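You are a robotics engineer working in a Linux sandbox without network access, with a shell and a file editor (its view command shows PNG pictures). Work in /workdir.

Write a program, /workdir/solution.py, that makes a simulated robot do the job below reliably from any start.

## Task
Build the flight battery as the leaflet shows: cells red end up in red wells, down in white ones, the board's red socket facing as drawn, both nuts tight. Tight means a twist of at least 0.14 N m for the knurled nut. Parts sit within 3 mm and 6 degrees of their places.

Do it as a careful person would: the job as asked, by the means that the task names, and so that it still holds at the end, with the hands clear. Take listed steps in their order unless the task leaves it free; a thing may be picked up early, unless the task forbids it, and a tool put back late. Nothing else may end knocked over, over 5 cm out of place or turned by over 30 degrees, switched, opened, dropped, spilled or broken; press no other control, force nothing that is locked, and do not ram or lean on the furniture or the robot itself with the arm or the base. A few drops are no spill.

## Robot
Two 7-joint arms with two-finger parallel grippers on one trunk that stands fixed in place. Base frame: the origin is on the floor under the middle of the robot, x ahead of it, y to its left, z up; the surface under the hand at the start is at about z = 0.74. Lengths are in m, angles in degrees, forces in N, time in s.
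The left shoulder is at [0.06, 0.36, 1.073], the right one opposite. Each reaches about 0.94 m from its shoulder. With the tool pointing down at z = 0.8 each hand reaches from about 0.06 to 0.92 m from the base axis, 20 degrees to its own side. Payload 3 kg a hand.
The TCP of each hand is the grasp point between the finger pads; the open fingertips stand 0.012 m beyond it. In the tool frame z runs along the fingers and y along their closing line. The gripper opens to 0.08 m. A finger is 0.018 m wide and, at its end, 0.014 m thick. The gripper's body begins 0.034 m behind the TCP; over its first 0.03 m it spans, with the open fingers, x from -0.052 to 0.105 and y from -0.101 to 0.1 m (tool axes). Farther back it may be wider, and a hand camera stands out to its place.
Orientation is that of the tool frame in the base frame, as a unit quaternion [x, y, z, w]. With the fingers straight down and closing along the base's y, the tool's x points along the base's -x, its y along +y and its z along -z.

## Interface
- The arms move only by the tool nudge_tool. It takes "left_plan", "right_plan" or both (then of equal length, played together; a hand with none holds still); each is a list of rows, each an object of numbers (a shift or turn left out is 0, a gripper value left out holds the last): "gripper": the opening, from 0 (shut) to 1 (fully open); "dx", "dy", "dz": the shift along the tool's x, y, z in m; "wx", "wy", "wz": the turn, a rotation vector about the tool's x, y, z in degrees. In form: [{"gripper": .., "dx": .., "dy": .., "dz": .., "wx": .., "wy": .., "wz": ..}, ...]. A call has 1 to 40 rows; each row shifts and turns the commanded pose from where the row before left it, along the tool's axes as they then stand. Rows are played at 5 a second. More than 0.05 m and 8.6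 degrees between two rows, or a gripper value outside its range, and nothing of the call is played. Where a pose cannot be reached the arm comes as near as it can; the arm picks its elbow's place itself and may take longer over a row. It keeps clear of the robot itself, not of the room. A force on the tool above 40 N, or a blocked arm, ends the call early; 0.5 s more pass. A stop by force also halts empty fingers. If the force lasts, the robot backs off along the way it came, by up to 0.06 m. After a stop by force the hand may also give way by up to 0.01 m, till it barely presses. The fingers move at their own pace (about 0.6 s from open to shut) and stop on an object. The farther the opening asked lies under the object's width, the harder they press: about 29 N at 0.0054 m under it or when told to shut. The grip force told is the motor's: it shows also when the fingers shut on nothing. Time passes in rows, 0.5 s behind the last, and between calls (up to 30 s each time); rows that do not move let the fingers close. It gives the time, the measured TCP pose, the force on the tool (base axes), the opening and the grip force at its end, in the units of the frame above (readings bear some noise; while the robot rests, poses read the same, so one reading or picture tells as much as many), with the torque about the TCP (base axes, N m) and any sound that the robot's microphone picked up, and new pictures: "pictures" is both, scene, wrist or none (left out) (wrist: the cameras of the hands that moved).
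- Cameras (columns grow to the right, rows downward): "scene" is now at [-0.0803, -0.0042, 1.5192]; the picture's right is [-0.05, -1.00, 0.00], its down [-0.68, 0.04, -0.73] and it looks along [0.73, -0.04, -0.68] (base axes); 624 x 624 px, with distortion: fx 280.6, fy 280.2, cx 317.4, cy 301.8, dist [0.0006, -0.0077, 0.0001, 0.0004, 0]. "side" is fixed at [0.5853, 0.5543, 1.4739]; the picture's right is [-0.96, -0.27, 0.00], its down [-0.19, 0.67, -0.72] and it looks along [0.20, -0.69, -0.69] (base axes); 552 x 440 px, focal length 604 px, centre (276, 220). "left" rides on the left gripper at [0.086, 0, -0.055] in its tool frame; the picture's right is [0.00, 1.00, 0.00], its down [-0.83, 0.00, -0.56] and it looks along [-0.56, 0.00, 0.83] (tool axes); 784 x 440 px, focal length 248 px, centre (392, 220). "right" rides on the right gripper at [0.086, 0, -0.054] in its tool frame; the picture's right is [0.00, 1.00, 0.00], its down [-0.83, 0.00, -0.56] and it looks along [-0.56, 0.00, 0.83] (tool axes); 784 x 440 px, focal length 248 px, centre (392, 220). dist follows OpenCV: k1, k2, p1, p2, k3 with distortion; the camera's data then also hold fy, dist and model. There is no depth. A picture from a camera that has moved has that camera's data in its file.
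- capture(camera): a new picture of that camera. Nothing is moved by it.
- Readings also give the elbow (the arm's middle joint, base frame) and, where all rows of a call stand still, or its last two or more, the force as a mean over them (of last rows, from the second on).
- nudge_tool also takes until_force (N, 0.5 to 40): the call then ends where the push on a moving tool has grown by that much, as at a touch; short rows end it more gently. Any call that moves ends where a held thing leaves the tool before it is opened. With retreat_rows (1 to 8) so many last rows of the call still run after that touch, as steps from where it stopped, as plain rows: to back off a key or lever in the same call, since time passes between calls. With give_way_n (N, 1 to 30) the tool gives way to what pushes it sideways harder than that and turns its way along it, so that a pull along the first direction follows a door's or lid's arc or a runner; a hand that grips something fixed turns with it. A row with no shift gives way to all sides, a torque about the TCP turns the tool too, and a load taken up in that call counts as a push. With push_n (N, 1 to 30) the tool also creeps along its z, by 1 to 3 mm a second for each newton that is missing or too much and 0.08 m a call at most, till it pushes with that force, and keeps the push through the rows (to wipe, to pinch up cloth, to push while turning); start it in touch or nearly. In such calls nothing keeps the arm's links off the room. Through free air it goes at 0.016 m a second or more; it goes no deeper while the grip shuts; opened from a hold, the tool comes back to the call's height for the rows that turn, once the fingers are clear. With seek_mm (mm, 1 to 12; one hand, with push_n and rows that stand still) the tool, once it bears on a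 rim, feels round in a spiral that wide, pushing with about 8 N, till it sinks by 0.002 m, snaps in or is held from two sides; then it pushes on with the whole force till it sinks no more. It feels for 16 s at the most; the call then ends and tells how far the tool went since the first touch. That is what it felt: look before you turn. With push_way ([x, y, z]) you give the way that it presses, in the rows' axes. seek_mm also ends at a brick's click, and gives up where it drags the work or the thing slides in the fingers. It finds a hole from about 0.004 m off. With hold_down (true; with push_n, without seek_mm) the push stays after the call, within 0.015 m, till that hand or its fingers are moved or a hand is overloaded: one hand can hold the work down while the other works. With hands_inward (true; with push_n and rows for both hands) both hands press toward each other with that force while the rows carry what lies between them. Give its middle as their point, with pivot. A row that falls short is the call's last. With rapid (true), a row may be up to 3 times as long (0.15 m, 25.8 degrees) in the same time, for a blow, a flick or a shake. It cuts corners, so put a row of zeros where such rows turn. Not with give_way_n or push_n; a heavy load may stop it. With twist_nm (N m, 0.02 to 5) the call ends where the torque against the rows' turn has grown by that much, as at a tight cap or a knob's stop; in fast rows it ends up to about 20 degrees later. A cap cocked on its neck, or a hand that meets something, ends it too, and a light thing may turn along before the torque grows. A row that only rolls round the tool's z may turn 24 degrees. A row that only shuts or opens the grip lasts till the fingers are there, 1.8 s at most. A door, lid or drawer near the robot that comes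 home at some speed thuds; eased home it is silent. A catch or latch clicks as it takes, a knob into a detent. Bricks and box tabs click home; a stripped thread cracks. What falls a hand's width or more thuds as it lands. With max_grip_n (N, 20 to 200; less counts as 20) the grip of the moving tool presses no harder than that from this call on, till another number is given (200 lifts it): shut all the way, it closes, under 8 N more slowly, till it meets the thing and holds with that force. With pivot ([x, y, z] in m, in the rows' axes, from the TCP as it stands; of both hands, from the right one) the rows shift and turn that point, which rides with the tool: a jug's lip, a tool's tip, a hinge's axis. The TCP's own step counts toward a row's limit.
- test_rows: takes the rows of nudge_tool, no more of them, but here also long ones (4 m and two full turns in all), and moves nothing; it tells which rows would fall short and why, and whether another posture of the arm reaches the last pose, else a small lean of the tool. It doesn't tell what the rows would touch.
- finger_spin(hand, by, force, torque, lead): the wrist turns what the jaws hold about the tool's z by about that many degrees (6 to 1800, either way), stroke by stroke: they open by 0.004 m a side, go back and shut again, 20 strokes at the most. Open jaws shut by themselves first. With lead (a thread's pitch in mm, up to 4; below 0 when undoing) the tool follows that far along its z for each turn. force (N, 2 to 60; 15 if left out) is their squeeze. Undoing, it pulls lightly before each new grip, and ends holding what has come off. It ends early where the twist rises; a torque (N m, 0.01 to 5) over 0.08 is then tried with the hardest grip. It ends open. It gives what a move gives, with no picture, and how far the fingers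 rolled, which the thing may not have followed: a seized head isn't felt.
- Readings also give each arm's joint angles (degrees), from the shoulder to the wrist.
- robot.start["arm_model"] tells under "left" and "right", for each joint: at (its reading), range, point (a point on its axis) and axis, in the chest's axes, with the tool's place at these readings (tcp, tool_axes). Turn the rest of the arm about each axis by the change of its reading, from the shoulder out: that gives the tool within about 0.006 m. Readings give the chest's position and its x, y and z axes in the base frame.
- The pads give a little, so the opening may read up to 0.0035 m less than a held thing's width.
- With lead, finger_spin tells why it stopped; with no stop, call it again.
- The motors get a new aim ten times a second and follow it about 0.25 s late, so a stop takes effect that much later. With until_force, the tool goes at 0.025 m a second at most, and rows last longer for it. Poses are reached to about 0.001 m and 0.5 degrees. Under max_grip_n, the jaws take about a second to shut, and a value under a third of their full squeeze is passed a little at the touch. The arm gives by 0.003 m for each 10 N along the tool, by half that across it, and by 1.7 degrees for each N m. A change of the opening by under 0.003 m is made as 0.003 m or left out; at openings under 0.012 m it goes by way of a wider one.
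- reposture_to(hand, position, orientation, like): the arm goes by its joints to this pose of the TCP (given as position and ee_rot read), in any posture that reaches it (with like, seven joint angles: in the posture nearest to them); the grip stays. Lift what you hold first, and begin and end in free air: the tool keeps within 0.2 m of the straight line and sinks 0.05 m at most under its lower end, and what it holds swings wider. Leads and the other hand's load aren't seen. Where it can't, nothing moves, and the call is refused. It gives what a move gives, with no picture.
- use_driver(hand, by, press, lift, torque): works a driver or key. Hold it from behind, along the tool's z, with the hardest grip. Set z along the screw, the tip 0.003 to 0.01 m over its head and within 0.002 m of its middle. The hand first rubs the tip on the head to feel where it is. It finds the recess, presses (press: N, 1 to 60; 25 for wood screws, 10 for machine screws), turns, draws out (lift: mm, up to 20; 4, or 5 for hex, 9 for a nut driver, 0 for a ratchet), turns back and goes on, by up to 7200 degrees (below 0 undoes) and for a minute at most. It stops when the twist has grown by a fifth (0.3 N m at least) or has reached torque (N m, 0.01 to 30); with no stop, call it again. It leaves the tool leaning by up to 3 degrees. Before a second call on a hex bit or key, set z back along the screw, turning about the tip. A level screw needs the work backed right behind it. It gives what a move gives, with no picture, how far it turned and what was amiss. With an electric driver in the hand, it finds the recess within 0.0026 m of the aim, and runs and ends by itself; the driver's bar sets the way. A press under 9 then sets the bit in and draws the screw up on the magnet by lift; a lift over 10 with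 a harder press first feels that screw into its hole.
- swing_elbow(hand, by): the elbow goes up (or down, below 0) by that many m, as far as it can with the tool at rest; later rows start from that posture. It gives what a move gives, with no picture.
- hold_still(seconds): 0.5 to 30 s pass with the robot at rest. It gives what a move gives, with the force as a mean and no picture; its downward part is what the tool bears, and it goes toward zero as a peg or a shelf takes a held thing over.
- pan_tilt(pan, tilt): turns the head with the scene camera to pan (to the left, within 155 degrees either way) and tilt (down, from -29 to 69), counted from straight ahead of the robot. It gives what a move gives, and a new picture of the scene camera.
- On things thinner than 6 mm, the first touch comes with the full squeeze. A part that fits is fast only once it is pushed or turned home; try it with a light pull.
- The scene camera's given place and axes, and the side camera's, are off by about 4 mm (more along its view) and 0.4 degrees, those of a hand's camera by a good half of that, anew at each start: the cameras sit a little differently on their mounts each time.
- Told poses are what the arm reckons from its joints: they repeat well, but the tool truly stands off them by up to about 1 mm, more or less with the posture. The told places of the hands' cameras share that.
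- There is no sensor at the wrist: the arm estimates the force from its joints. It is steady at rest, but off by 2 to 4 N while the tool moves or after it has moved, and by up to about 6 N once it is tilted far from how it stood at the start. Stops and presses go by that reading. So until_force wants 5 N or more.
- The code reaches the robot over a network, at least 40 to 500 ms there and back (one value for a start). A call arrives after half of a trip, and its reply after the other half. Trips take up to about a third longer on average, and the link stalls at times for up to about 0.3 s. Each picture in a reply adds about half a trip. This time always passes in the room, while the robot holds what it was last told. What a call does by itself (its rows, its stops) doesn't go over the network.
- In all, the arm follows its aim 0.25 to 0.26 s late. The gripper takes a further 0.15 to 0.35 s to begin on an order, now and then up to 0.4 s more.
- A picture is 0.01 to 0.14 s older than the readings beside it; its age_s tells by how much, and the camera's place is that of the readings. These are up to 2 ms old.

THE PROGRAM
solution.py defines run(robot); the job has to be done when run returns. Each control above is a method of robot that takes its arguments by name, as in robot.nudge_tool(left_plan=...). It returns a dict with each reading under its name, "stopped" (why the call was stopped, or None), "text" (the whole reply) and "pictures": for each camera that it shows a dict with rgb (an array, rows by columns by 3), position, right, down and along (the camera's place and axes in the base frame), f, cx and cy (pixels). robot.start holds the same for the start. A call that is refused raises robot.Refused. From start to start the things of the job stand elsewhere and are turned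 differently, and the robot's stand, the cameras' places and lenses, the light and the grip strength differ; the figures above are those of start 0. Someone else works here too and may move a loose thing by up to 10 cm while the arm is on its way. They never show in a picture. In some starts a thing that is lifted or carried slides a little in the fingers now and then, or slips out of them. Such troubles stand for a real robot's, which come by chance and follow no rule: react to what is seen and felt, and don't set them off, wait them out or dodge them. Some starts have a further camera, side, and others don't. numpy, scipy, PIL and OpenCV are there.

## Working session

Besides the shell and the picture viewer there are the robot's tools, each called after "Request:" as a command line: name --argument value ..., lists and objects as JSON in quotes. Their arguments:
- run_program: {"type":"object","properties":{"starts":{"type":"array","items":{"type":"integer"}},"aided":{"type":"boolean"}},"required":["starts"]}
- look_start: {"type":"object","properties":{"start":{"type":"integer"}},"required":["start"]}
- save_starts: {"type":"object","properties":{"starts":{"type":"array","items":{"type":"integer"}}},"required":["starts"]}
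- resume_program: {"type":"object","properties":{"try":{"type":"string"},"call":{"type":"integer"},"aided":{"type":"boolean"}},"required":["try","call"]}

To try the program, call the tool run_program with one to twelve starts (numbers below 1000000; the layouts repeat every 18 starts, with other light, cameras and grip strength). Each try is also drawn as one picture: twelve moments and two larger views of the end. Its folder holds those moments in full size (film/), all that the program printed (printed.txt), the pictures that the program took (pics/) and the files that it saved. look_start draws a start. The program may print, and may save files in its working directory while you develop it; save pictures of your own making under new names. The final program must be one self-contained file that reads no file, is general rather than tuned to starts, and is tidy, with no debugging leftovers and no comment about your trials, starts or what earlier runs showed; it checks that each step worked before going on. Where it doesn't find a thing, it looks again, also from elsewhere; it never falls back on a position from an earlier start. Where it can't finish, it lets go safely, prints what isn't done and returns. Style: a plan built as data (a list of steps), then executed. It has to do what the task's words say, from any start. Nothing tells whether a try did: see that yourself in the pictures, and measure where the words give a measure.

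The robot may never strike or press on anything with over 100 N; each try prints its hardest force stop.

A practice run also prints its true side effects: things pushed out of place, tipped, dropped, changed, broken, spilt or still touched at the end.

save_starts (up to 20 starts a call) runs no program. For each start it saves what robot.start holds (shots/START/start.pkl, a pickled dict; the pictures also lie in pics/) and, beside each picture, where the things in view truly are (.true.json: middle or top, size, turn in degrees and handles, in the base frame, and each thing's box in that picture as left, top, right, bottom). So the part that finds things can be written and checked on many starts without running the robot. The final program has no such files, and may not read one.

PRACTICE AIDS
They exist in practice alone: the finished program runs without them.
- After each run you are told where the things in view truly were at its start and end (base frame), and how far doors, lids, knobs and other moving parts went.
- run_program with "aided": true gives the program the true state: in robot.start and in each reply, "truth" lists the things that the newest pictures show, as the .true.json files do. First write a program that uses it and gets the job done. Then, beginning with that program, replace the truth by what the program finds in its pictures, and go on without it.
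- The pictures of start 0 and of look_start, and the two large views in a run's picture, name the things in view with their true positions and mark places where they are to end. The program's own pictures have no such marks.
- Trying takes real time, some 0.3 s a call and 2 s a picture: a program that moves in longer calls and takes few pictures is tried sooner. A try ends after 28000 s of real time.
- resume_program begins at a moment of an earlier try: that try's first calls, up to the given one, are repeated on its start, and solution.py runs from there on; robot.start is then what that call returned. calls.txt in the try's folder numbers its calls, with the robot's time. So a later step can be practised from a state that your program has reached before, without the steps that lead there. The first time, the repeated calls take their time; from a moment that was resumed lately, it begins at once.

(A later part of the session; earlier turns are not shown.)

View /workdir/view/parts.png

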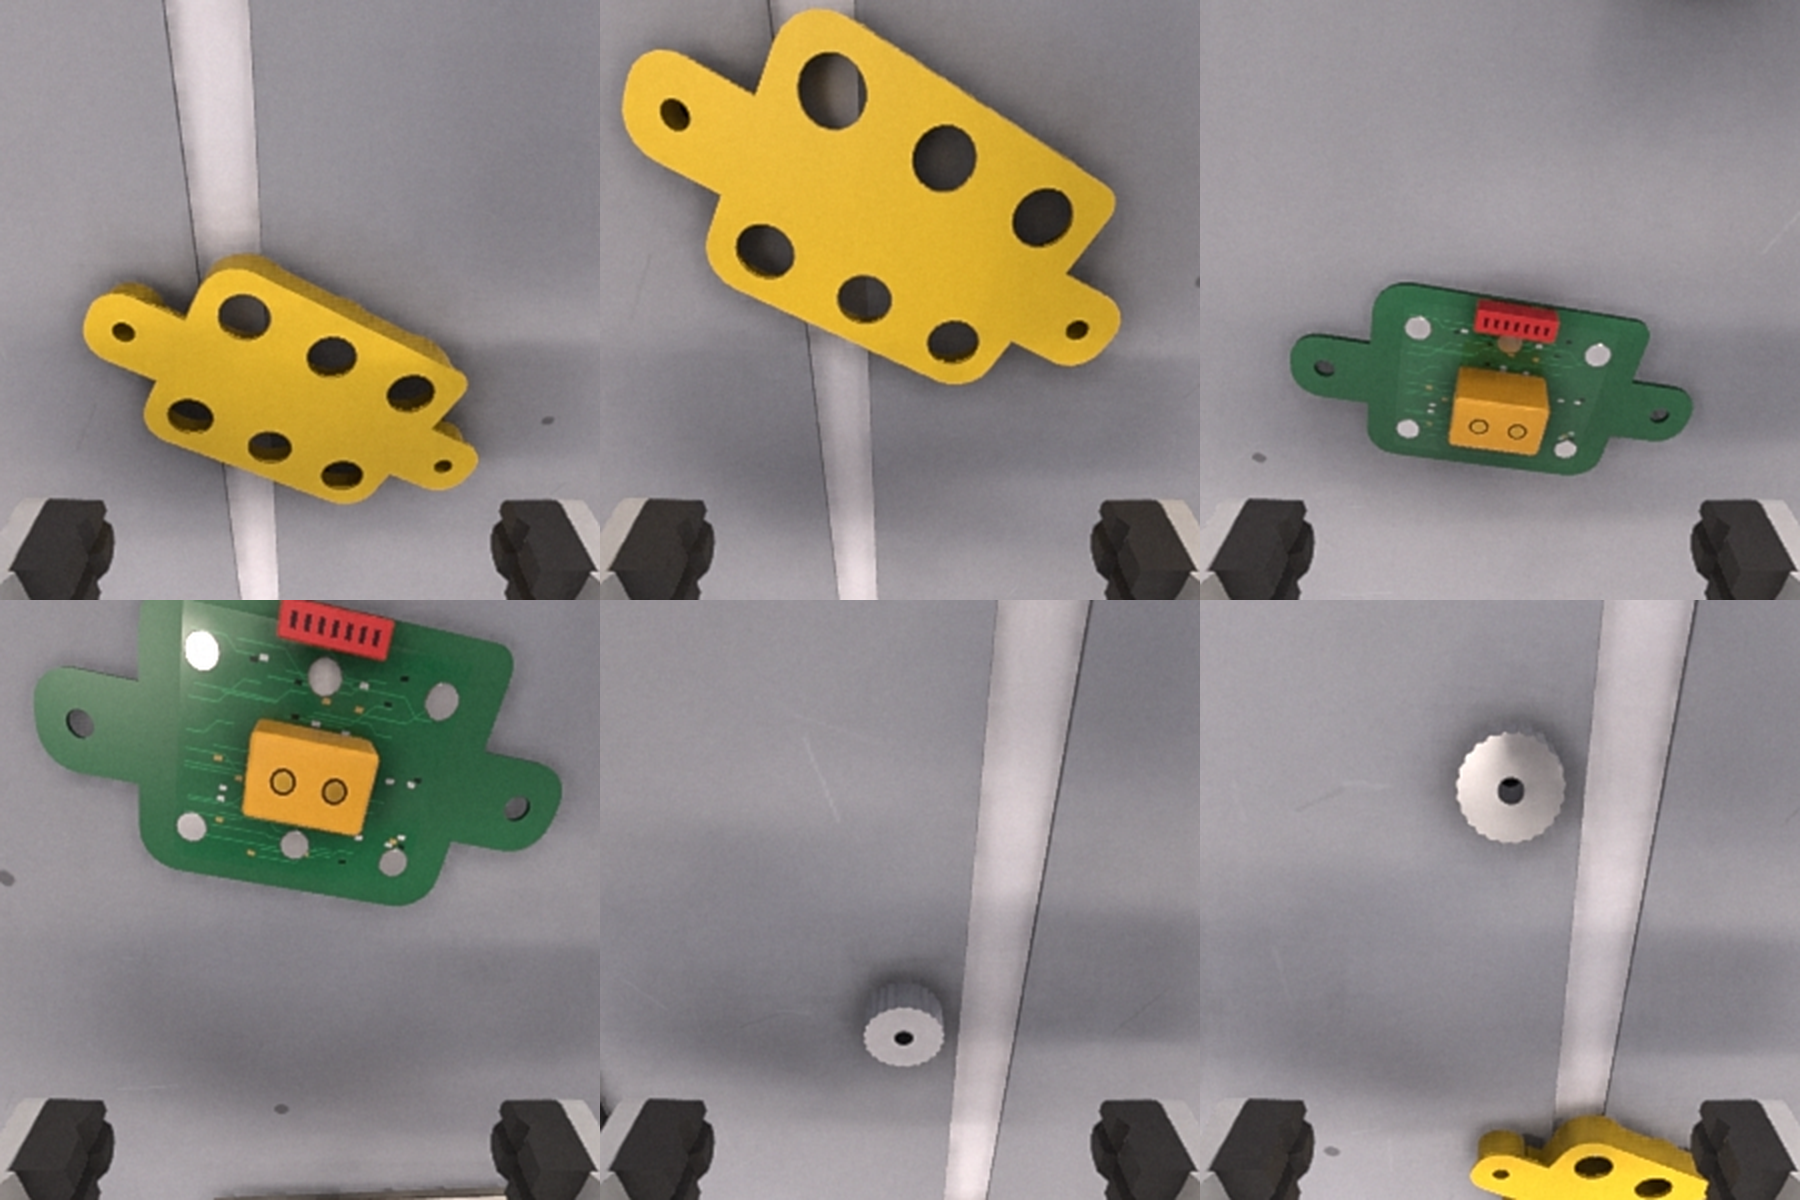

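View /workdir/view/l7b.png

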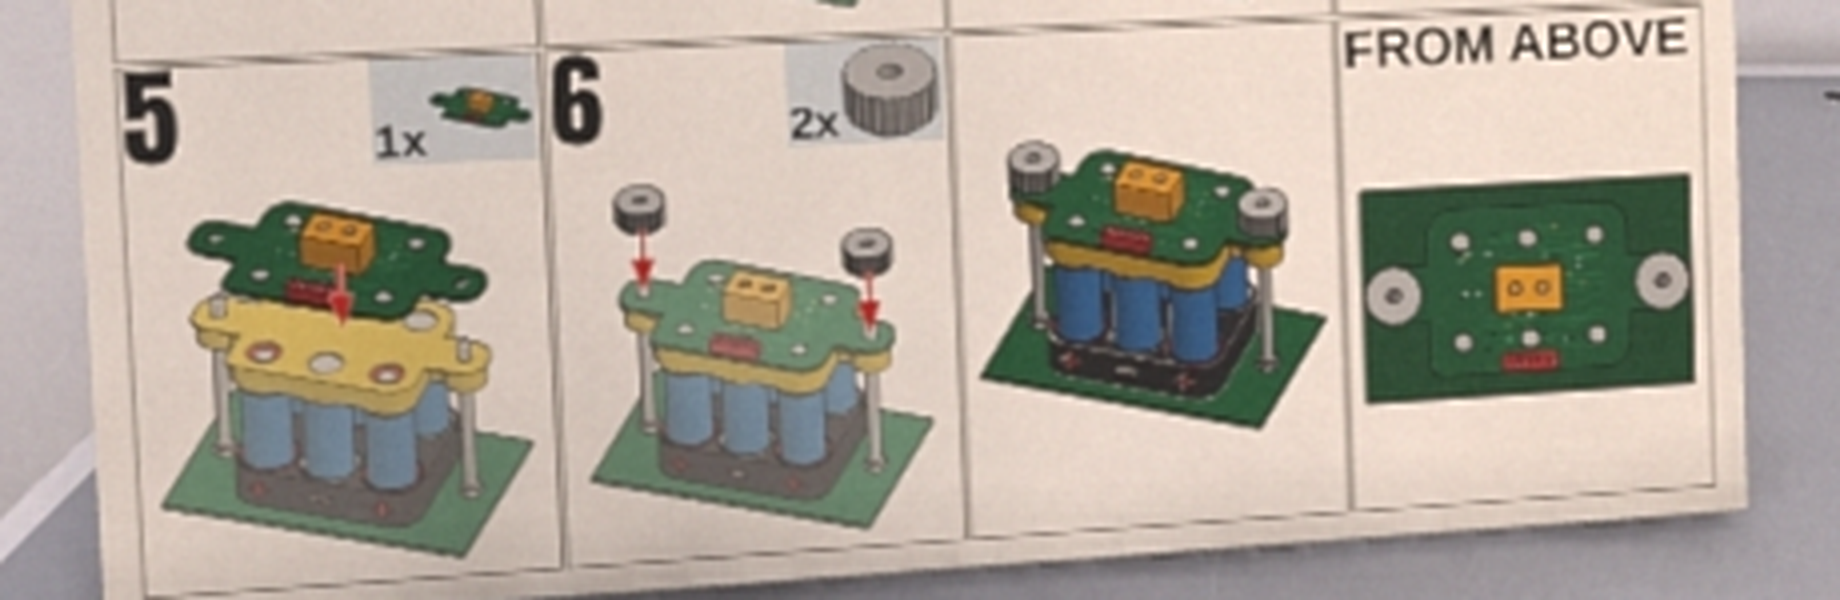

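```bash
cd /workdir; cat > dev/vt.py <<'EOF'
import numpy as np, cv2, json
from PIL import Image
def load(path):
    d=json.load(open(path+'.json')); d={k:(np.array(v) if isinstance(v,list) else v) for k,v in d.items()}
    d['rgb']=np.array(Image.open(path+'.png').convert('RGB')); return d
def proj(c,P):
    P=np.asarray(P,float)-c['position']
    z=P@c['along']; x=P@c['right']/z; y=P@c['down']/z
    if 'dist' in c:
        k1,k2,p1,p2,k3=c['dist']; r=x*x+y*y; g=1+k1*r+k2*r*r+k3*r**3
        x,y=x*g+2*p1*x*y+p2*(r+2*x*x), y*g+p1*(r+2*y*y)+2*p2*x*y
    return np.stack([c['cx']+c['f']*x,c['cy']+c.get('fy',c['f'])*y],-1)
def ray(c,uv):
    uv=np.asarray(uv,float)
    x=(uv[...,0]-c['cx'])/c['f']; y=(uv[...,1]-c['cy'])/c.get('fy',c['f'])
    return c['along']+x[...,None]*c['right']+y[...,None]*c['down']
def onz(c,uv,z):
    r=ray(c,uv); return c['position']+r*((z-c['position'][2])/r[...,2])[...,None]
def ortho(c,ctr,z,yaw=0,w=0.14,h=0.1,s=6000):
    a=np.radians(yaw); ex=np.array([np.cos(a),np.sin(a),0]); ey=np.array([-np.sin(a),np.cos(a),0])
    u=(np.arange(int(w*s))-w*s/2)/s; v=-(np.arange(int(h*s))-h*s/2)/s
    P=np.array([ctr[0],ctr[1],z])+u[None,:,None]*ex+v[:,None,None]*ey
    uv=proj(c,P).astype(np.float32)-0.5
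    return cv2.remap(c['rgb'],uv[...,0],uv[...,1],cv2.INTER_CUBIC)
def grid(im,s=6000,step=0.01):
    im=im.copy(); H,W=im.shape[:2]
    for k in range(-20,21):
        x=int(round(W/2+k*step*s)); y=int(round(H/2+k*step*s))
        if 0<=x<W: im[:,x]=(im[:,x]*0.5+np.array([0,255,255])*0.5)
        if 0<=y<H: im[y]=(im[y]*0.5+np.array([0,255,255])*0.5)
    return im
def tri(cs,uvs):
    A=np.zeros((3,3));b=np.zeros(3)
    for c,uv in zip(cs,uvs):
        r=ray(c,uv); r/=np.linalg.norm(r); M=np.eye(3)-np.outer(r,r); A+=M; b+=M@c['position']
    return np.linalg.solve(A,b)
def save(p,im): Image.fromarray(im).save(p)
EOF
python3 -c "
import sys; sys.path.insert(0,'dev')
from vt import *
L=lambda n:load(f'runs/003_start1/pics/{n}_right')
a,b=L('013'),L('014')
for p,q in [((356,176),(346.5,70)),((393,175),(392,68)),((429,173),(438,66)),((363,220),(355,138)),((395,219),(395,137)),((427,218),(435,135)),((302,256),(268,139)),((490,249),(525,127)),((307,142),(285,32)),((477,134),(500,20))]:
    print(tri([a,b],[np.array(p)+.5,np.array(q)+.5]).round(4))
save('view/o.png',np.vstack([np.hstack([grid(ortho(a,(0.584,-0.148),0.760,-87)),grid(ortho(b,(0.584,-0.148),0.760,-87))]),
np.hstack([grid(ortho(L('019'),(0.817,-0.363),0.751,-118)),grid(ortho(L('023'),(0.754,-0.176),0.742,-100))])]))
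"
```

```text
[ 0.5673 -0.1722  0.7619]
[ 0.5662 -0.1478  0.763 ]
[ 0.5653 -0.1238  0.7621]
[ 0.6028 -0.1702  0.7621]
[ 0.6022 -0.146   0.7618]
[ 0.6004 -0.1223  0.7632]
[ 0.5867 -0.1952  0.8192]
[ 0.5816 -0.0988  0.8197]
[ 0.5506 -0.2076  0.7418]
[ 0.5449 -0.0905  0.7442]
```

View /workdir/view/o.png

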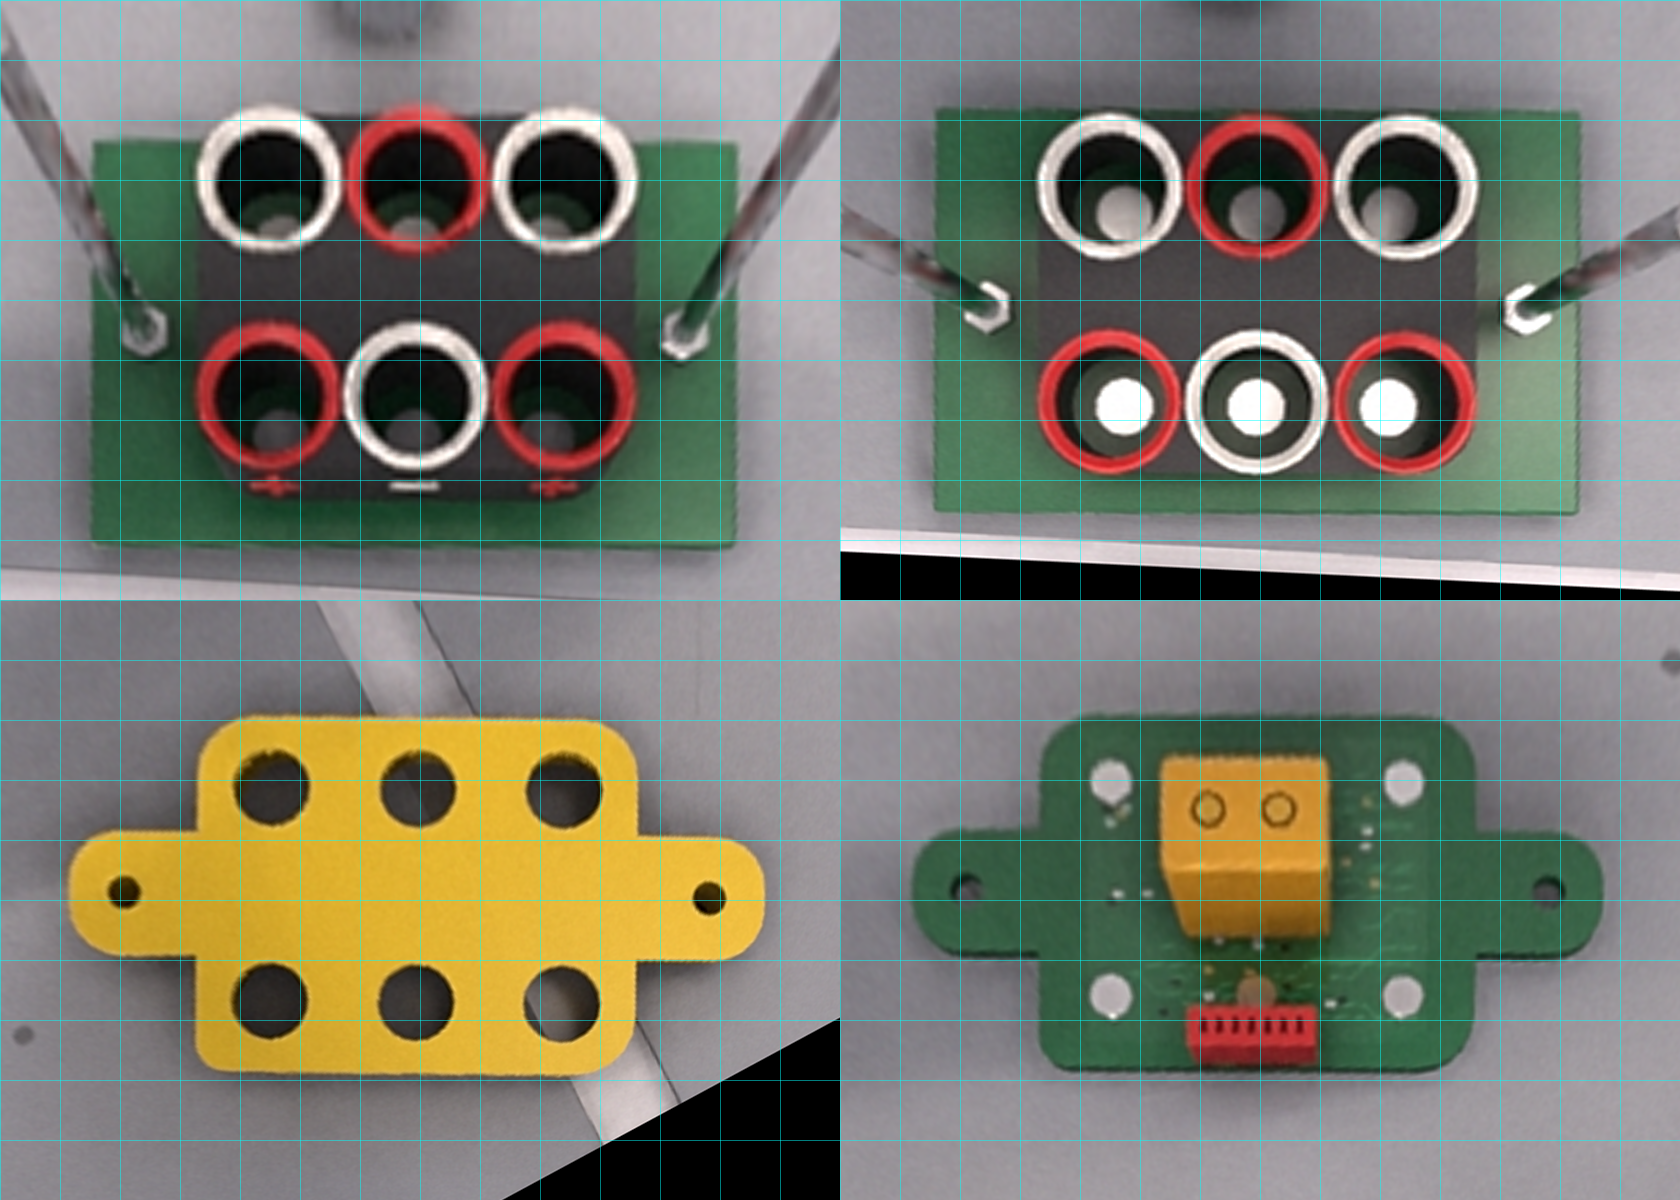

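```bash
cd /workdir; cat > dev/base0.py <<'EOF'
import numpy as np, json
from scipy.spatial.transform import Rotation as Rot
np.set_printoptions(suppress=True,precision=4,linewidth=200)
def down(yaw=0.0, pitch=0.0, roll=0.0):
    R0=np.array([[-1,0,0],[0,1,0],[0,0,-1.0]])
    return Rot.from_euler('z',yaw,degrees=True).as_matrix()@R0@Rot.from_euler('y',pitch,degrees=True).as_matrix()@Rot.from_euler('x',roll,degrees=True).as_matrix()

class B:
    def __init__(s,robot):
        s.r=robot; s.last=robot.start
    def pose(s,h):
        return np.array(s.last[h+'_position']),Rot.from_quat(s.last[h+'_ee_rot']).as_matrix()
    def rows(s,h,p,R,step=0.04,ang=8):
        p0,R0=s.pose(h)
        rv=Rot.from_matrix(R0.T@R).as_rotvec()
        n=int(max(1,np.ceil(np.linalg.norm(p-p0)/step),np.ceil(np.degrees(np.linalg.norm(rv))/ang)))
        rows=[];Rc=R0
        for i in range(n):
            d=Rc.T@(p-p0)/n; w=np.degrees(rv/n)
            rows.append(dict(dx=d[0],dy=d[1],dz=d[2],wx=w[0],wy=w[1],wz=w[2]))
            Rc=Rc@Rot.from_rotvec(rv/n).as_matrix()
        return rows
    def show(s,h,tag=''):
        l=s.last
        print(tag,h,l[h+'_position'],l[h+'_ee_rot'],'F',l[h+'_contact_force'],'T',l[h+'_wrist_torque'],'w',l[h+'_gripper_width'],l[h+'_grasp_force'],l['stopped'],l['t'])
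        for line in l['text'].split('\n'):
            if not line.startswith(('left_','right_','t:','chest','head','right joints','left joints')): print('   |',line)
    def move(s,h,p,R,step=0.04,grip=None,still=0,**k):
        p=np.array(p,float)
        rows=s.rows(h,p,R,step)
        if grip is not None: rows[0]['gripper']=grip/0.08
        rows+=[{} if False else {'dx':0.0}]*still
        s.last=s.r.nudge_tool(**{h+'_plan':rows},**k)
        p1,R1=s.pose(h)
        s.show(h,'err %s %s'%(np.round((p1-p)*1000,1),np.round(np.degrees(Rot.from_matrix(R1@R.T).as_rotvec()),2)))
        return s.last
    def nudge(s,h,rows,tag='',**k):
        s.last=s.r.nudge_tool(**{h+'_plan':rows},**k); s.show(h,tag); return s.last
    def grip(s,h,w,**k):
        return s.nudge(h,[{'gripper':w/0.08}],'grip',**k)
    def truth(s,name):
        return [t for t in s.last.get('truth',[]) if t['name']==name]
EOF
cat dev/base0.py > solution.py; cat >> solution.py <<'EOF'
def run(robot):
    b=B(robot)
    h='right'
    b.move(h,[0.6,-0.2,0.95],down())
    for i in range(3): b.nudge(h,[{'dx':0.0}],'zero')
    for i in range(4): b.nudge(h,[{'dx':0.0003}],'dx.3')
    for i in range(4): b.nudge(h,[{'dy':0.0003}],'dy.3')
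    for i in range(3): b.nudge(h,[{'dy':-0.0003}],'dy-.3')
    for i in range(3): b.nudge(h,[{'wz':0.3}],'wz.3')
    b.nudge(h,[{'dx':0.03}],'dx30'); b.nudge(h,[{'dx':0.0}],'zero'); b.nudge(h,[{'dx':-0.03}],'dx-30'); b.nudge(h,[{'dx':0.0}],'zero')
    r=robot.test_rows(right_plan=[{'dx':-0.1},{'dx':-0.3}]); print(r)
    r=robot.test_rows(right_plan=[{'wz':100},{'wz':100}]); print(r)
    r=robot.test_rows(right_plan=[{'wz':-100}]); print(r)
    b.move(h,[0.55,-0.10,1.05],down())
    # left looks at right hand from its side
    b.move('left',[0.55,0.22,1.0],down(-90,-45),pictures='wrist')
    b.move('left',[0.55,0.16,0.97],down(-90,-45),pictures='wrist')
    b.move(h,[0.55,-0.10,1.05],down(90)); robot.capture(camera='left')
    b.grip(h,0.02); robot.capture(camera='left'); robot.capture(camera='right')
    b.move(h,[0.55,-0.10,1.05],down(-90)); robot.capture(camera='left')
    b.grip(h,0.0); r=robot.capture(camera='right'); print(r.keys())
EOF
```

```text
(no output)
```

Request:
run_program --starts '[12]'

```text
start 12: the program ran to its end; ended at 43 s after 37 calls; force stops 0; side effects: none; picture: runs/004_start12/film.png
truly, at the start (base frame, m): pack base middle [0.603, -0.043, 0.78], turned -93.0 degrees; flight cell middle [0.663, 0.146, 0.776], turned -66.0 degrees; flight cell middle [0.679, 0.107, 0.776], turned -16.0 degrees; flight cell middle [0.701, 0.163, 0.776], turned 34.0 degrees; flight cell middle [0.718, 0.124, 0.776], turned 84.0 degrees; flight cell middle [0.739, 0.18, 0.776], turned 134.0 degrees; flight cell middle [0.756, 0.141, 0.776], turned -176.0 degrees; cell spacer middle [0.842, -0.338, 0.746], turned -89.0 degrees; contact board middle [0.782, -0.087, 0.748], turned -81.0 degrees; knurled nut middle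 [0.589, -0.287, 0.746], turned -150.0 degrees; knurled nut middle [0.674, -0.291, 0.746], turned 126.0 degrees; cell holder middle [0.709, 0.144, 0.748], turned -66.0 degrees
truly, at the end (base frame, m): pack base middle [0.603, -0.043, 0.78], turned -93.0 degrees; flight cell middle [0.663, 0.146, 0.776], turned -66.0 degrees; flight cell middle [0.679, 0.107, 0.776], turned -16.0 degrees; flight cell middle [0.701, 0.163, 0.776], turned 34.0 degrees; flight cell middle [0.718, 0.124, 0.776], turned 84.0 degrees; flight cell middle [0.739, 0.18, 0.776], turned 134.0 degrees; flight cell middle [0.756, 0.141, 0.776], turned -176.0 degrees; cell spacer middle [0.842, -0.338, 0.746], turned -89.0 degrees; contact board middle [0.782, -0.087, 0.748], turned -81.0 degrees; knurled nut middle [0.589, -0.287, 0.746], turned -150.0 degrees; knurled nut middle [0.674, -0.291, 0.746], turned 126.0 degrees; cell holder middle [0.709, 0.144, 0.748], turned -66.0 degrees
-0.09] w 0.0801 0.0 None 18.1
dx30 right [0.569, -0.1993, 0.9494] [0.009, 1.0, 0.0, 0.001] F [1.0, 1.3, -0.5] T [0.06, -0.03, -0.03] w 0.0801 0.0 None 19.1
zero right [0.5691, -0.1991, 0.9497] [0.009, 1.0, 0.0, 0.0] F [1.1, 1.4, -1.0] T [0.05, 0.0, -0.04] w 0.0801 0.1 None 20.0
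dx-30 right [0.5995, -0.1995, 0.95] [0.009, 1.0, 0.0, -0.001] F [0.2, 0.7, -1.5] T [-0.03, -0.15, -0.19] w 0.0801 0.0 None 21.0
zero right [0.599, -0.1995, 0.9495] [0.009, 1.0, 0.0, 0.0] F [0.8, 0.7, -1.1] T [-0.03, -0.04, -0.22] w 0.0801 0.1 None 22.0
{'stopped': None, 'text': 'right hand would fall short: row 2 (row 2: the arm is stretched; short by 0.152 m and 0.0 degrees; no clear posture reaches the last pose from here)', 'right hand would fall short': 'row 2 (row 2: the arm is stretched; short by 0.152 m and 0.0 degrees; no clear posture reaches the last pose from here)', 'pictures': {}}
{'stopped': None, 'text': 'right hand would fall short: row 2 (row 2: joint 2, 7 at its end (1 is at the shoulder); short by 0.001 m and 53.0 degrees; another posture of the arm reaches the last pose)', 'right hand would fall short': 'row 2 (row 2: joint 2, 7 at its end (1 is at the shoulder); short by 0.001 m and 53.0 degrees; another posture of the arm reaches the last pose)', 'pictures': {}}
{'stopped': None, 'text': 'every row is in reach', 'every row is in reach': '', 'pictures': {}}
err [-0.3 -0.3  0. ] [-0.11  0.11  0.23] right [0.5497, -0.1003, 1.05] [-0.002, 1.0, -0.001, -0.001] F [-0.2, -0.4, -1.0] T [0.08, -0.13, -0.1] w 0.0801 0.1 None 24.4
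err [0.1 0.1 0.6] [-0.33 -0.17 -0.19] left [0.5501, 0.2201, 1.0006] [0.654, 0.651, -0.272, 0.273] F [-2.7, 1.4, -0.9] T [-0.22, -0.29, 0.19] w 0.0801 0.0 None 27.8
err [ 0.   0.  -0.9] [0.21 0.11 0.48] left [0.55, 0.16, 0.9691] [0.651, 0.657, -0.269, 0.27] F [-2.1, 0.0, 1.9] T [0.19, -0.24, 0.2] w 0.0801 0.1 None 29.1
err [ 0.1 -0.4  0.3] [0.08 0.08 0.  ] right [0.5501, -0.1004, 1.0503] [0.707, -0.707, -0.001, 0.0] F [0.2, -0.2, 0.2] T [0.25, -0.01, -0.02] w 0.0801 0.1 None 32.5
grip right [0.55, -0.1001, 1.0504] [-0.707, 0.708, 0.001, 0.0] F [0.4, -0.2, -0.2] T [0.24, 0.01, -0.02] w 0.0203 0.0 None 34.5
err [ 0.  -0.3  0. ] [ 0.08 -0.24 -0.16] right [0.55, -0.1003, 1.05] [0.708, 0.706, 0.002, 0.001] F [-0.2, 0.2, -0.1] T [-0.13, -0.23, -0.07] w 0.0203 0.0 None 40.7
grip right [0.5499, -0.1002, 1.0504] [0.707, 0.708, 0.002, 0.001] F [0.1, 0.0, -0.9] T [-0.07, -0.15, -0.12] w 0.0 16.7 None 42.5
dict_keys(['stopped', 'text', 'taken', 'pictures'])
```

```bash
cd /workdir; head -20 runs/004_start12/printed.txt; ls runs/004_start12/pics/*.png; python3 -c "
from PIL import Image
import numpy as np,glob
f=sorted(glob.glob('runs/004_start12/pics/*.png'))[4:]
a=[np.array(Image.open(x).convert('RGB')) for x in f]
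a=[x[::-1,::-1] if 'left' in n else x for x,n in zip(a,f)]
a=a[1:]
Image.fromarray(np.vstack([np.hstack(a[i:i+2]) for i in (0,2,4)])).save('view/hand.png')"
```

```text
err [0.2 0.6 0.3] [0.   0.23 0.  ] right [0.6002, -0.1994, 0.9503] [0.0, 1.0, 0.0, -0.002] F [0.7, 0.5, 0.5] T [-0.05, -0.33, 0.07] w 0.0801 0.0 None 1.5
zero right [0.6, -0.1995, 0.9498] [0.0, 1.0, 0.0, 0.0] F [1.3, 0.9, 0.6] T [-0.04, -0.04, 0.1] w 0.0801 0.0 None 2.4
zero right [0.6, -0.1995, 0.9498] [0.0, 1.0, 0.0, 0.0] F [1.4, 1.0, 0.7] T [-0.04, -0.03, 0.1] w 0.0801 0.0 None 3.4
zero right [0.6, -0.1996, 0.9498] [0.0, 1.0, 0.0, 0.0] F [1.3, 1.1, 0.7] T [-0.04, -0.02, 0.09] w 0.0801 0.0 None 4.5
dx.3 right [0.6, -0.1996, 0.9498] [0.0, 1.0, 0.0, 0.0] F [1.3, 1.0, 0.6] T [-0.04, -0.04, 0.09] w 0.0801 0.0 None 5.5
dx.3 right [0.6, -0.1995, 0.9498] [0.0, 1.0, 0.0, 0.0] F [1.4, 0.9, 0.6] T [-0.02, -0.03, 0.09] w 0.0801 0.0 None 6.4
dx.3 right [0.6, -0.1995, 0.9498] [0.0, 1.0, 0.0, 0.0] F [1.2, 1.0, 0.6] T [-0.05, -0.05, 0.1] w 0.0801 0.1 None 7.4
dx.3 right [0.599, -0.1996, 0.9496] [0.0, 1.0, 0.0, 0.0] F [1.4, 0.9, 0.9] T [0.05, 0.13, 0.03] w 0.0801 0.1 None 8.4
dy.3 right [0.5991, -0.1996, 0.9496] [0.0, 1.0, 0.0, 0.0] F [1.5, 0.8, 0.9] T [0.05, 0.14, 0.03] w 0.0801 0.1 None 9.4
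dy.3 right [0.5991, -0.1996, 0.9496] [0.0, 1.0, 0.0, 0.0] F [1.5, 0.8, 1.0] T [0.06, 0.13, 0.03] w 0.0801 0.0 None 10.3
dy.3 right [0.5989, -0.1987, 0.9496] [0.0, 1.0, 0.0, 0.0] F [1.3, 1.2, 1.0] T [-0.03, 0.04, -0.08] w 0.0801 0.1 None 11.3
dy.3 right [0.5989, -0.1987, 0.9495] [0.0, 1.0, 0.0, 0.0] F [1.2, 1.1, 1.0] T [-0.03, 0.04, -0.08] w 0.0801 0.0 None 12.2
dy-.3 right [0.5989, -0.1987, 0.9495] [0.0, 1.0, 0.0, 0.0] F [1.2, 1.2, 0.9] T [-0.03, 0.04, -0.07] w 0.0801 0.1 None 13.2
dy-.3 right [0.5989, -0.1987, 0.9495] [0.0, 1.0, 0.0, 0.0] F [1.2, 1.2, 0.9] T [-0.03, 0.03, -0.08] w 0.0801 0.0 None 14.2
dy-.3 right [0.5988, -0.1998, 0.9498] [0.0, 1.0, 0.0, 0.0] F [2.0, 1.3, 0.8] T [0.04, 0.09, -0.15] w 0.0801 0.1 None 15.2
wz.3 right [0.5989, -0.1997, 0.9498] [0.0, 1.0, 0.0, 0.0] F [2.0, 1.3, 0.8] T [0.04, 0.1, -0.15] w 0.0801 0.0 None 16.1
wz.3 right [0.5988, -0.1997, 0.9498] [0.004, 1.0, 0.0, 0.0] F [1.8, 1.4, 0.8] T [-0.03, 0.09, -0.17] w 0.0801 0.1 None 17.1
wz.3 right [0.5988, -0.1997, 0.9498] [0.009, 1.0, 0.0, 0.0] F [0.7, 0.5, 1.0] T [0.07, -0.18, -0.09] w 0.0801 0.0 None 18.1
dx30 right [0.569, -0.1993, 0.9494] [0.009, 1.0, 0.0, 0.001] F [1.0, 1.3, -0.5] T [0.06, -0.03, -0.03] w 0.0801 0.0 None 19.1
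zero right [0.5691, -0.1991, 0.9497] [0.009, 1.0, 0.0, 0.0] F [1.1, 1.4, -1.0] T [0.05, 0.0, -0.04] w 0.0801 0.1 None 20.0
runs/004_start12/pics/000_left.png
runs/004_start12/pics/000_right.png
runs/004_start12/pics/000_scene.png
runs/004_start12/pics/000_side.png
runs/004_start12/pics/031_left.png
runs/004_start12/pics/033_left.png
runs/004_start12/pics/035_left.png
runs/004_start12/pics/038_left.png
runs/004_start12/pics/039_right.png
runs/004_start12/pics/042_left.png
runs/004_start12/pics/044_right.png
```

View /workdir/view/hand.png

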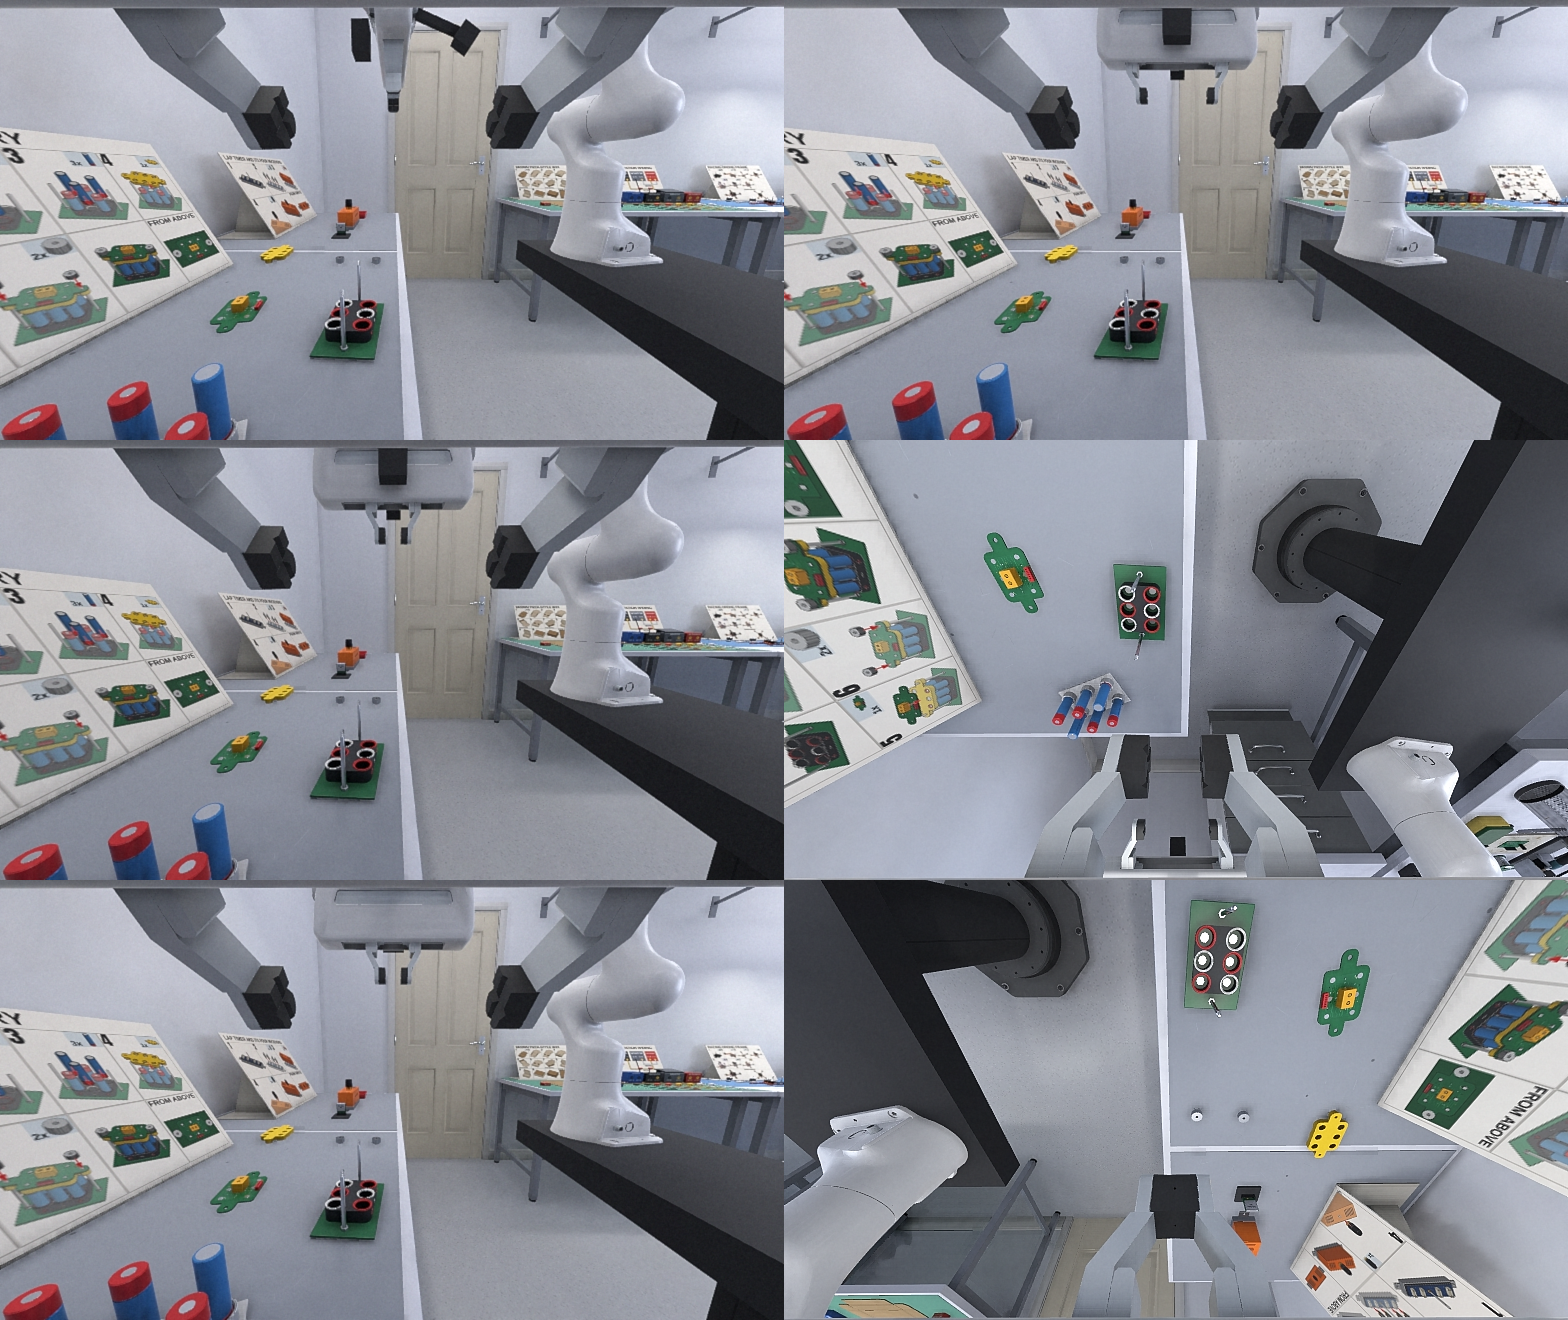

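```bash
cd /workdir; python3 -c "
import sys; sys.path.insert(0,'dev')
from vt import *
L=lambda n:load(f'runs/004_start12/pics/{n}')
def vert(c,y,s=2500,w=0.26,h=0.16):
    u=(np.arange(int(w*s))-w*s/2)/s; v=-(np.arange(int(h*s))-h*s/2)/s
    P=np.array([0.55,y,1.05+0.05])+u[None,:,None]*np.array([-1,0,0])+v[:,None,None]*np.array([0,0,1])
    uv=proj(c,P).astype(np.float32)-0.5
    return grid(cv2.remap(c['rgb'],uv[...,0],uv[...,1],cv2.INTER_CUBIC),s)
save('view/o.png',np.vstack([np.hstack([vert(L('031_left'),-0.1),vert(L('033_left'),-0.1)]),np.hstack([vert(L('038_left'),-0.1),vert(L('042_left'),-0.1)])]))
"
```

```text
(no output)
```

View /workdir/view/o.png

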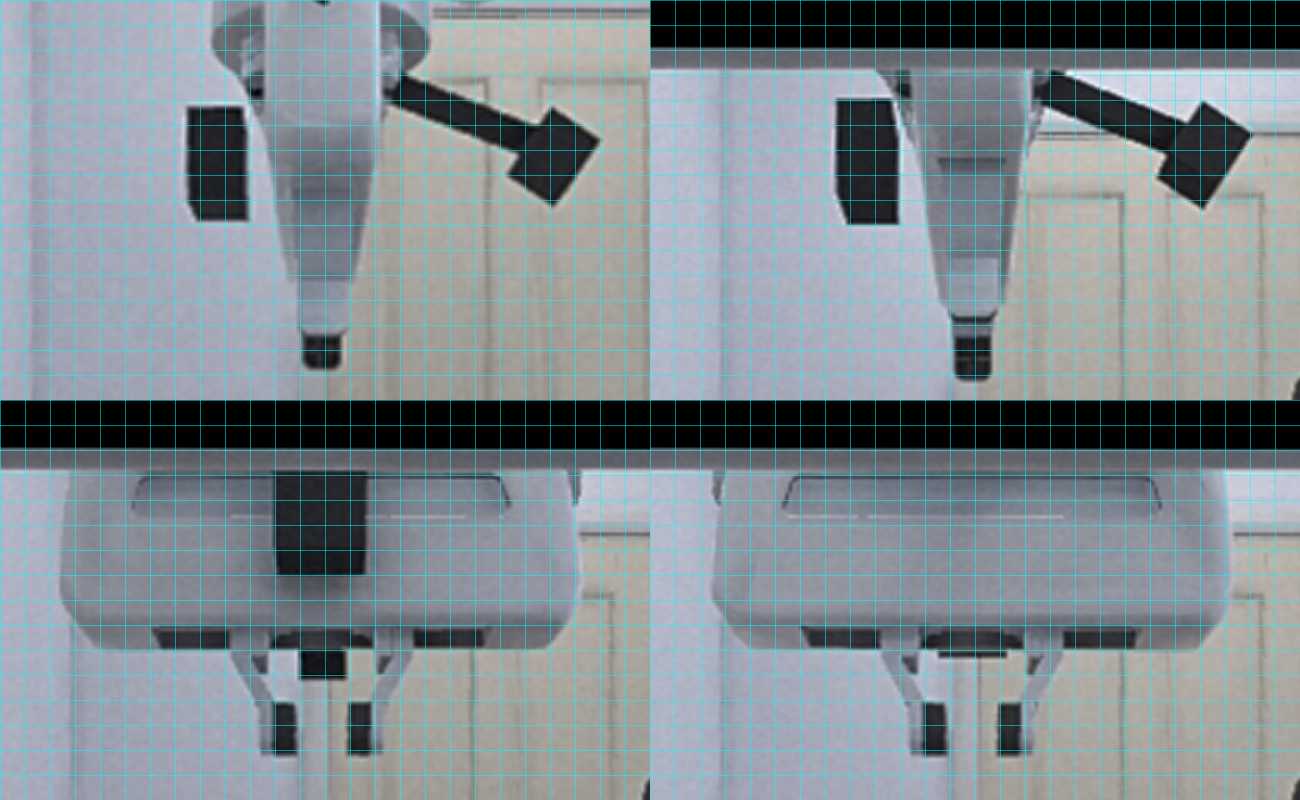

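```bash
cd /workdir; cat > dev/base1.py <<'EOF'
import numpy as np, json
from scipy.spatial.transform import Rotation as Rot
np.set_printoptions(suppress=True,precision=4,linewidth=200)
def down(yaw=0.0, pitch=0.0, roll=0.0):
    R0=np.array([[-1,0,0],[0,1,0],[0,0,-1.0]])
    return Rot.from_euler('z',yaw,degrees=True).as_matrix()@R0@Rot.from_euler('y',pitch,degrees=True).as_matrix()@Rot.from_euler('x',roll,degrees=True).as_matrix()
def rz(a): return Rot.from_euler('z',a,degrees=True).as_matrix()
class B:
    def __init__(s,robot):
        s.r=robot; s.last=robot.start; s.cmd={h:s.pose(h) for h in ('left','right')}; s.T=robot.start.get('truth')
    def pose(s,h):
        return np.array(s.last[h+'_position']),Rot.from_quat(s.last[h+'_ee_rot']).as_matrix()
    def rows(s,p0,R0,p,R,step=0.04,ang=8):
        rv=Rot.from_matrix(R0.T@R).as_rotvec()
        n=int(max(1,np.ceil(np.linalg.norm(p-p0)/step),np.ceil(np.degrees(np.linalg.norm(rv))/ang)))
        rows=[];Rc=R0
        for i in range(n):
            d=Rc.T@(p-p0)/n; w=np.degrees(rv/n)
            rows.append(dict(dx=d[0],dy=d[1],dz=d[2],wx=w[0],wy=w[1],wz=w[2]))
            Rc=Rc@Rot.from_rotvec(rv/n).as_matrix()
        return rows
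    def show(s,h,tag=''):
        l=s.last
        print(tag,h[0],l[h+'_position'],'F',l[h+'_contact_force'],'T',l[h+'_wrist_torque'],'w',l[h+'_gripper_width'],l[h+'_grasp_force'],l['stopped'],l['t'])
        for line in l['text'].split('\n'):
            if not line.startswith(('left_','right_','t:','chest','head','right joints','left joints','pictures')): print('   |',line)
    def move(s,h,p,R=None,step=0.04,grip=None,still=0,via=(),tag='',**k):
        p=np.array(p,float); p0,R0=s.cmd[h]; rows=[]
        if R is None: R=R0
        for q in via:
            q=np.array(q,float); rows+=s.rows(p0,R0,q,R,step); p0,R0=q,R
        rows+=s.rows(p0,R0,p,R,step)
        if grip is not None: rows[0]['gripper']=grip/0.08
        rows+=[{'dx':0.0}]*still
        while len(rows)>40:
            s.r.nudge_tool(**{h+'_plan':rows[:40]}); rows=rows[40:]
        s.last=s.r.nudge_tool(**{h+'_plan':rows},**k)
        p1,R1=s.pose(h)
        s.cmd[h]=(p,R) if np.linalg.norm(p1-p)<0.003 and not s.last['stopped'] else (p1,R1)
        s.show(h,'%s err %s %s'%(tag,np.round((p1-p)*1000,1),np.round(np.degrees(Rot.from_matrix(R1@R.T).as_rotvec()),2)))
        return s.last
    def nudge(s,h,rows,tag='',sync=False,**k):
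        s.last=s.r.nudge_tool(**{h+'_plan':rows},**k); s.show(h,tag)
        if sync: s.cmd[h]=s.pose(h)
        return s.last
    def grip(s,h,w,**k):
        return s.nudge(h,[{'gripper':w/0.08}],'grip',**k)
    def truth(s,name):
        return [t for t in s.last.get('truth',[]) if t['name']==name]
EOF
cat dev/base1.py > solution.py; cat >> solution.py <<'EOF'
def run(robot):
    b=B(robot)
    h='right'
    rng=np.random.default_rng(0)
    base=b.truth('pack base')[0]
    b.move('left',[0.5,0.4,1.05],down())
    for i in range(5):
        p=np.array([0.6,-0.15,0.93])+rng.uniform(-.05,.05,3); R=down(rng.uniform(-30,30))
        b.move(h,p,R,tag='plain'); b.move(h,p,R,tag='zero')
        b.move(h,p+[0,0,-0.004],R,tag='small',still=1)
        b.move(h,p+[0,0,-0.03],R,tag='slow',step=0.004,still=1)
    yaw=base['yaw']+180
    R=down(yaw); c=np.array(base['centre'])
    g=c-0.012*R[:,0]
    b.move(h,[g[0],g[1],0.87],R,pictures='wrist')
    b.move(h,[g[0],g[1],0.758],R,step=0.01,until_force=8,pictures='wrist')
    b.grip(h,0.0,max_grip_n=20)
    b.move(h,[g[0],g[1],0.79],R,step=0.01,pictures='wrist',still=3)
    b.move(h,[g[0]+0.04,g[1]-0.12,0.79],down(yaw-60),step=0.02)
    b.move(h,[g[0]+0.04,g[1]-0.12,0.755],step=0.005,until_force=6)
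    b.grip(h,0.08)
    b.move(h,[g[0]+0.04,g[1]-0.12,0.9],step=0.02,pictures='both')
    print(b.truth('pack base'))
EOF
```

```text
(no output)
```

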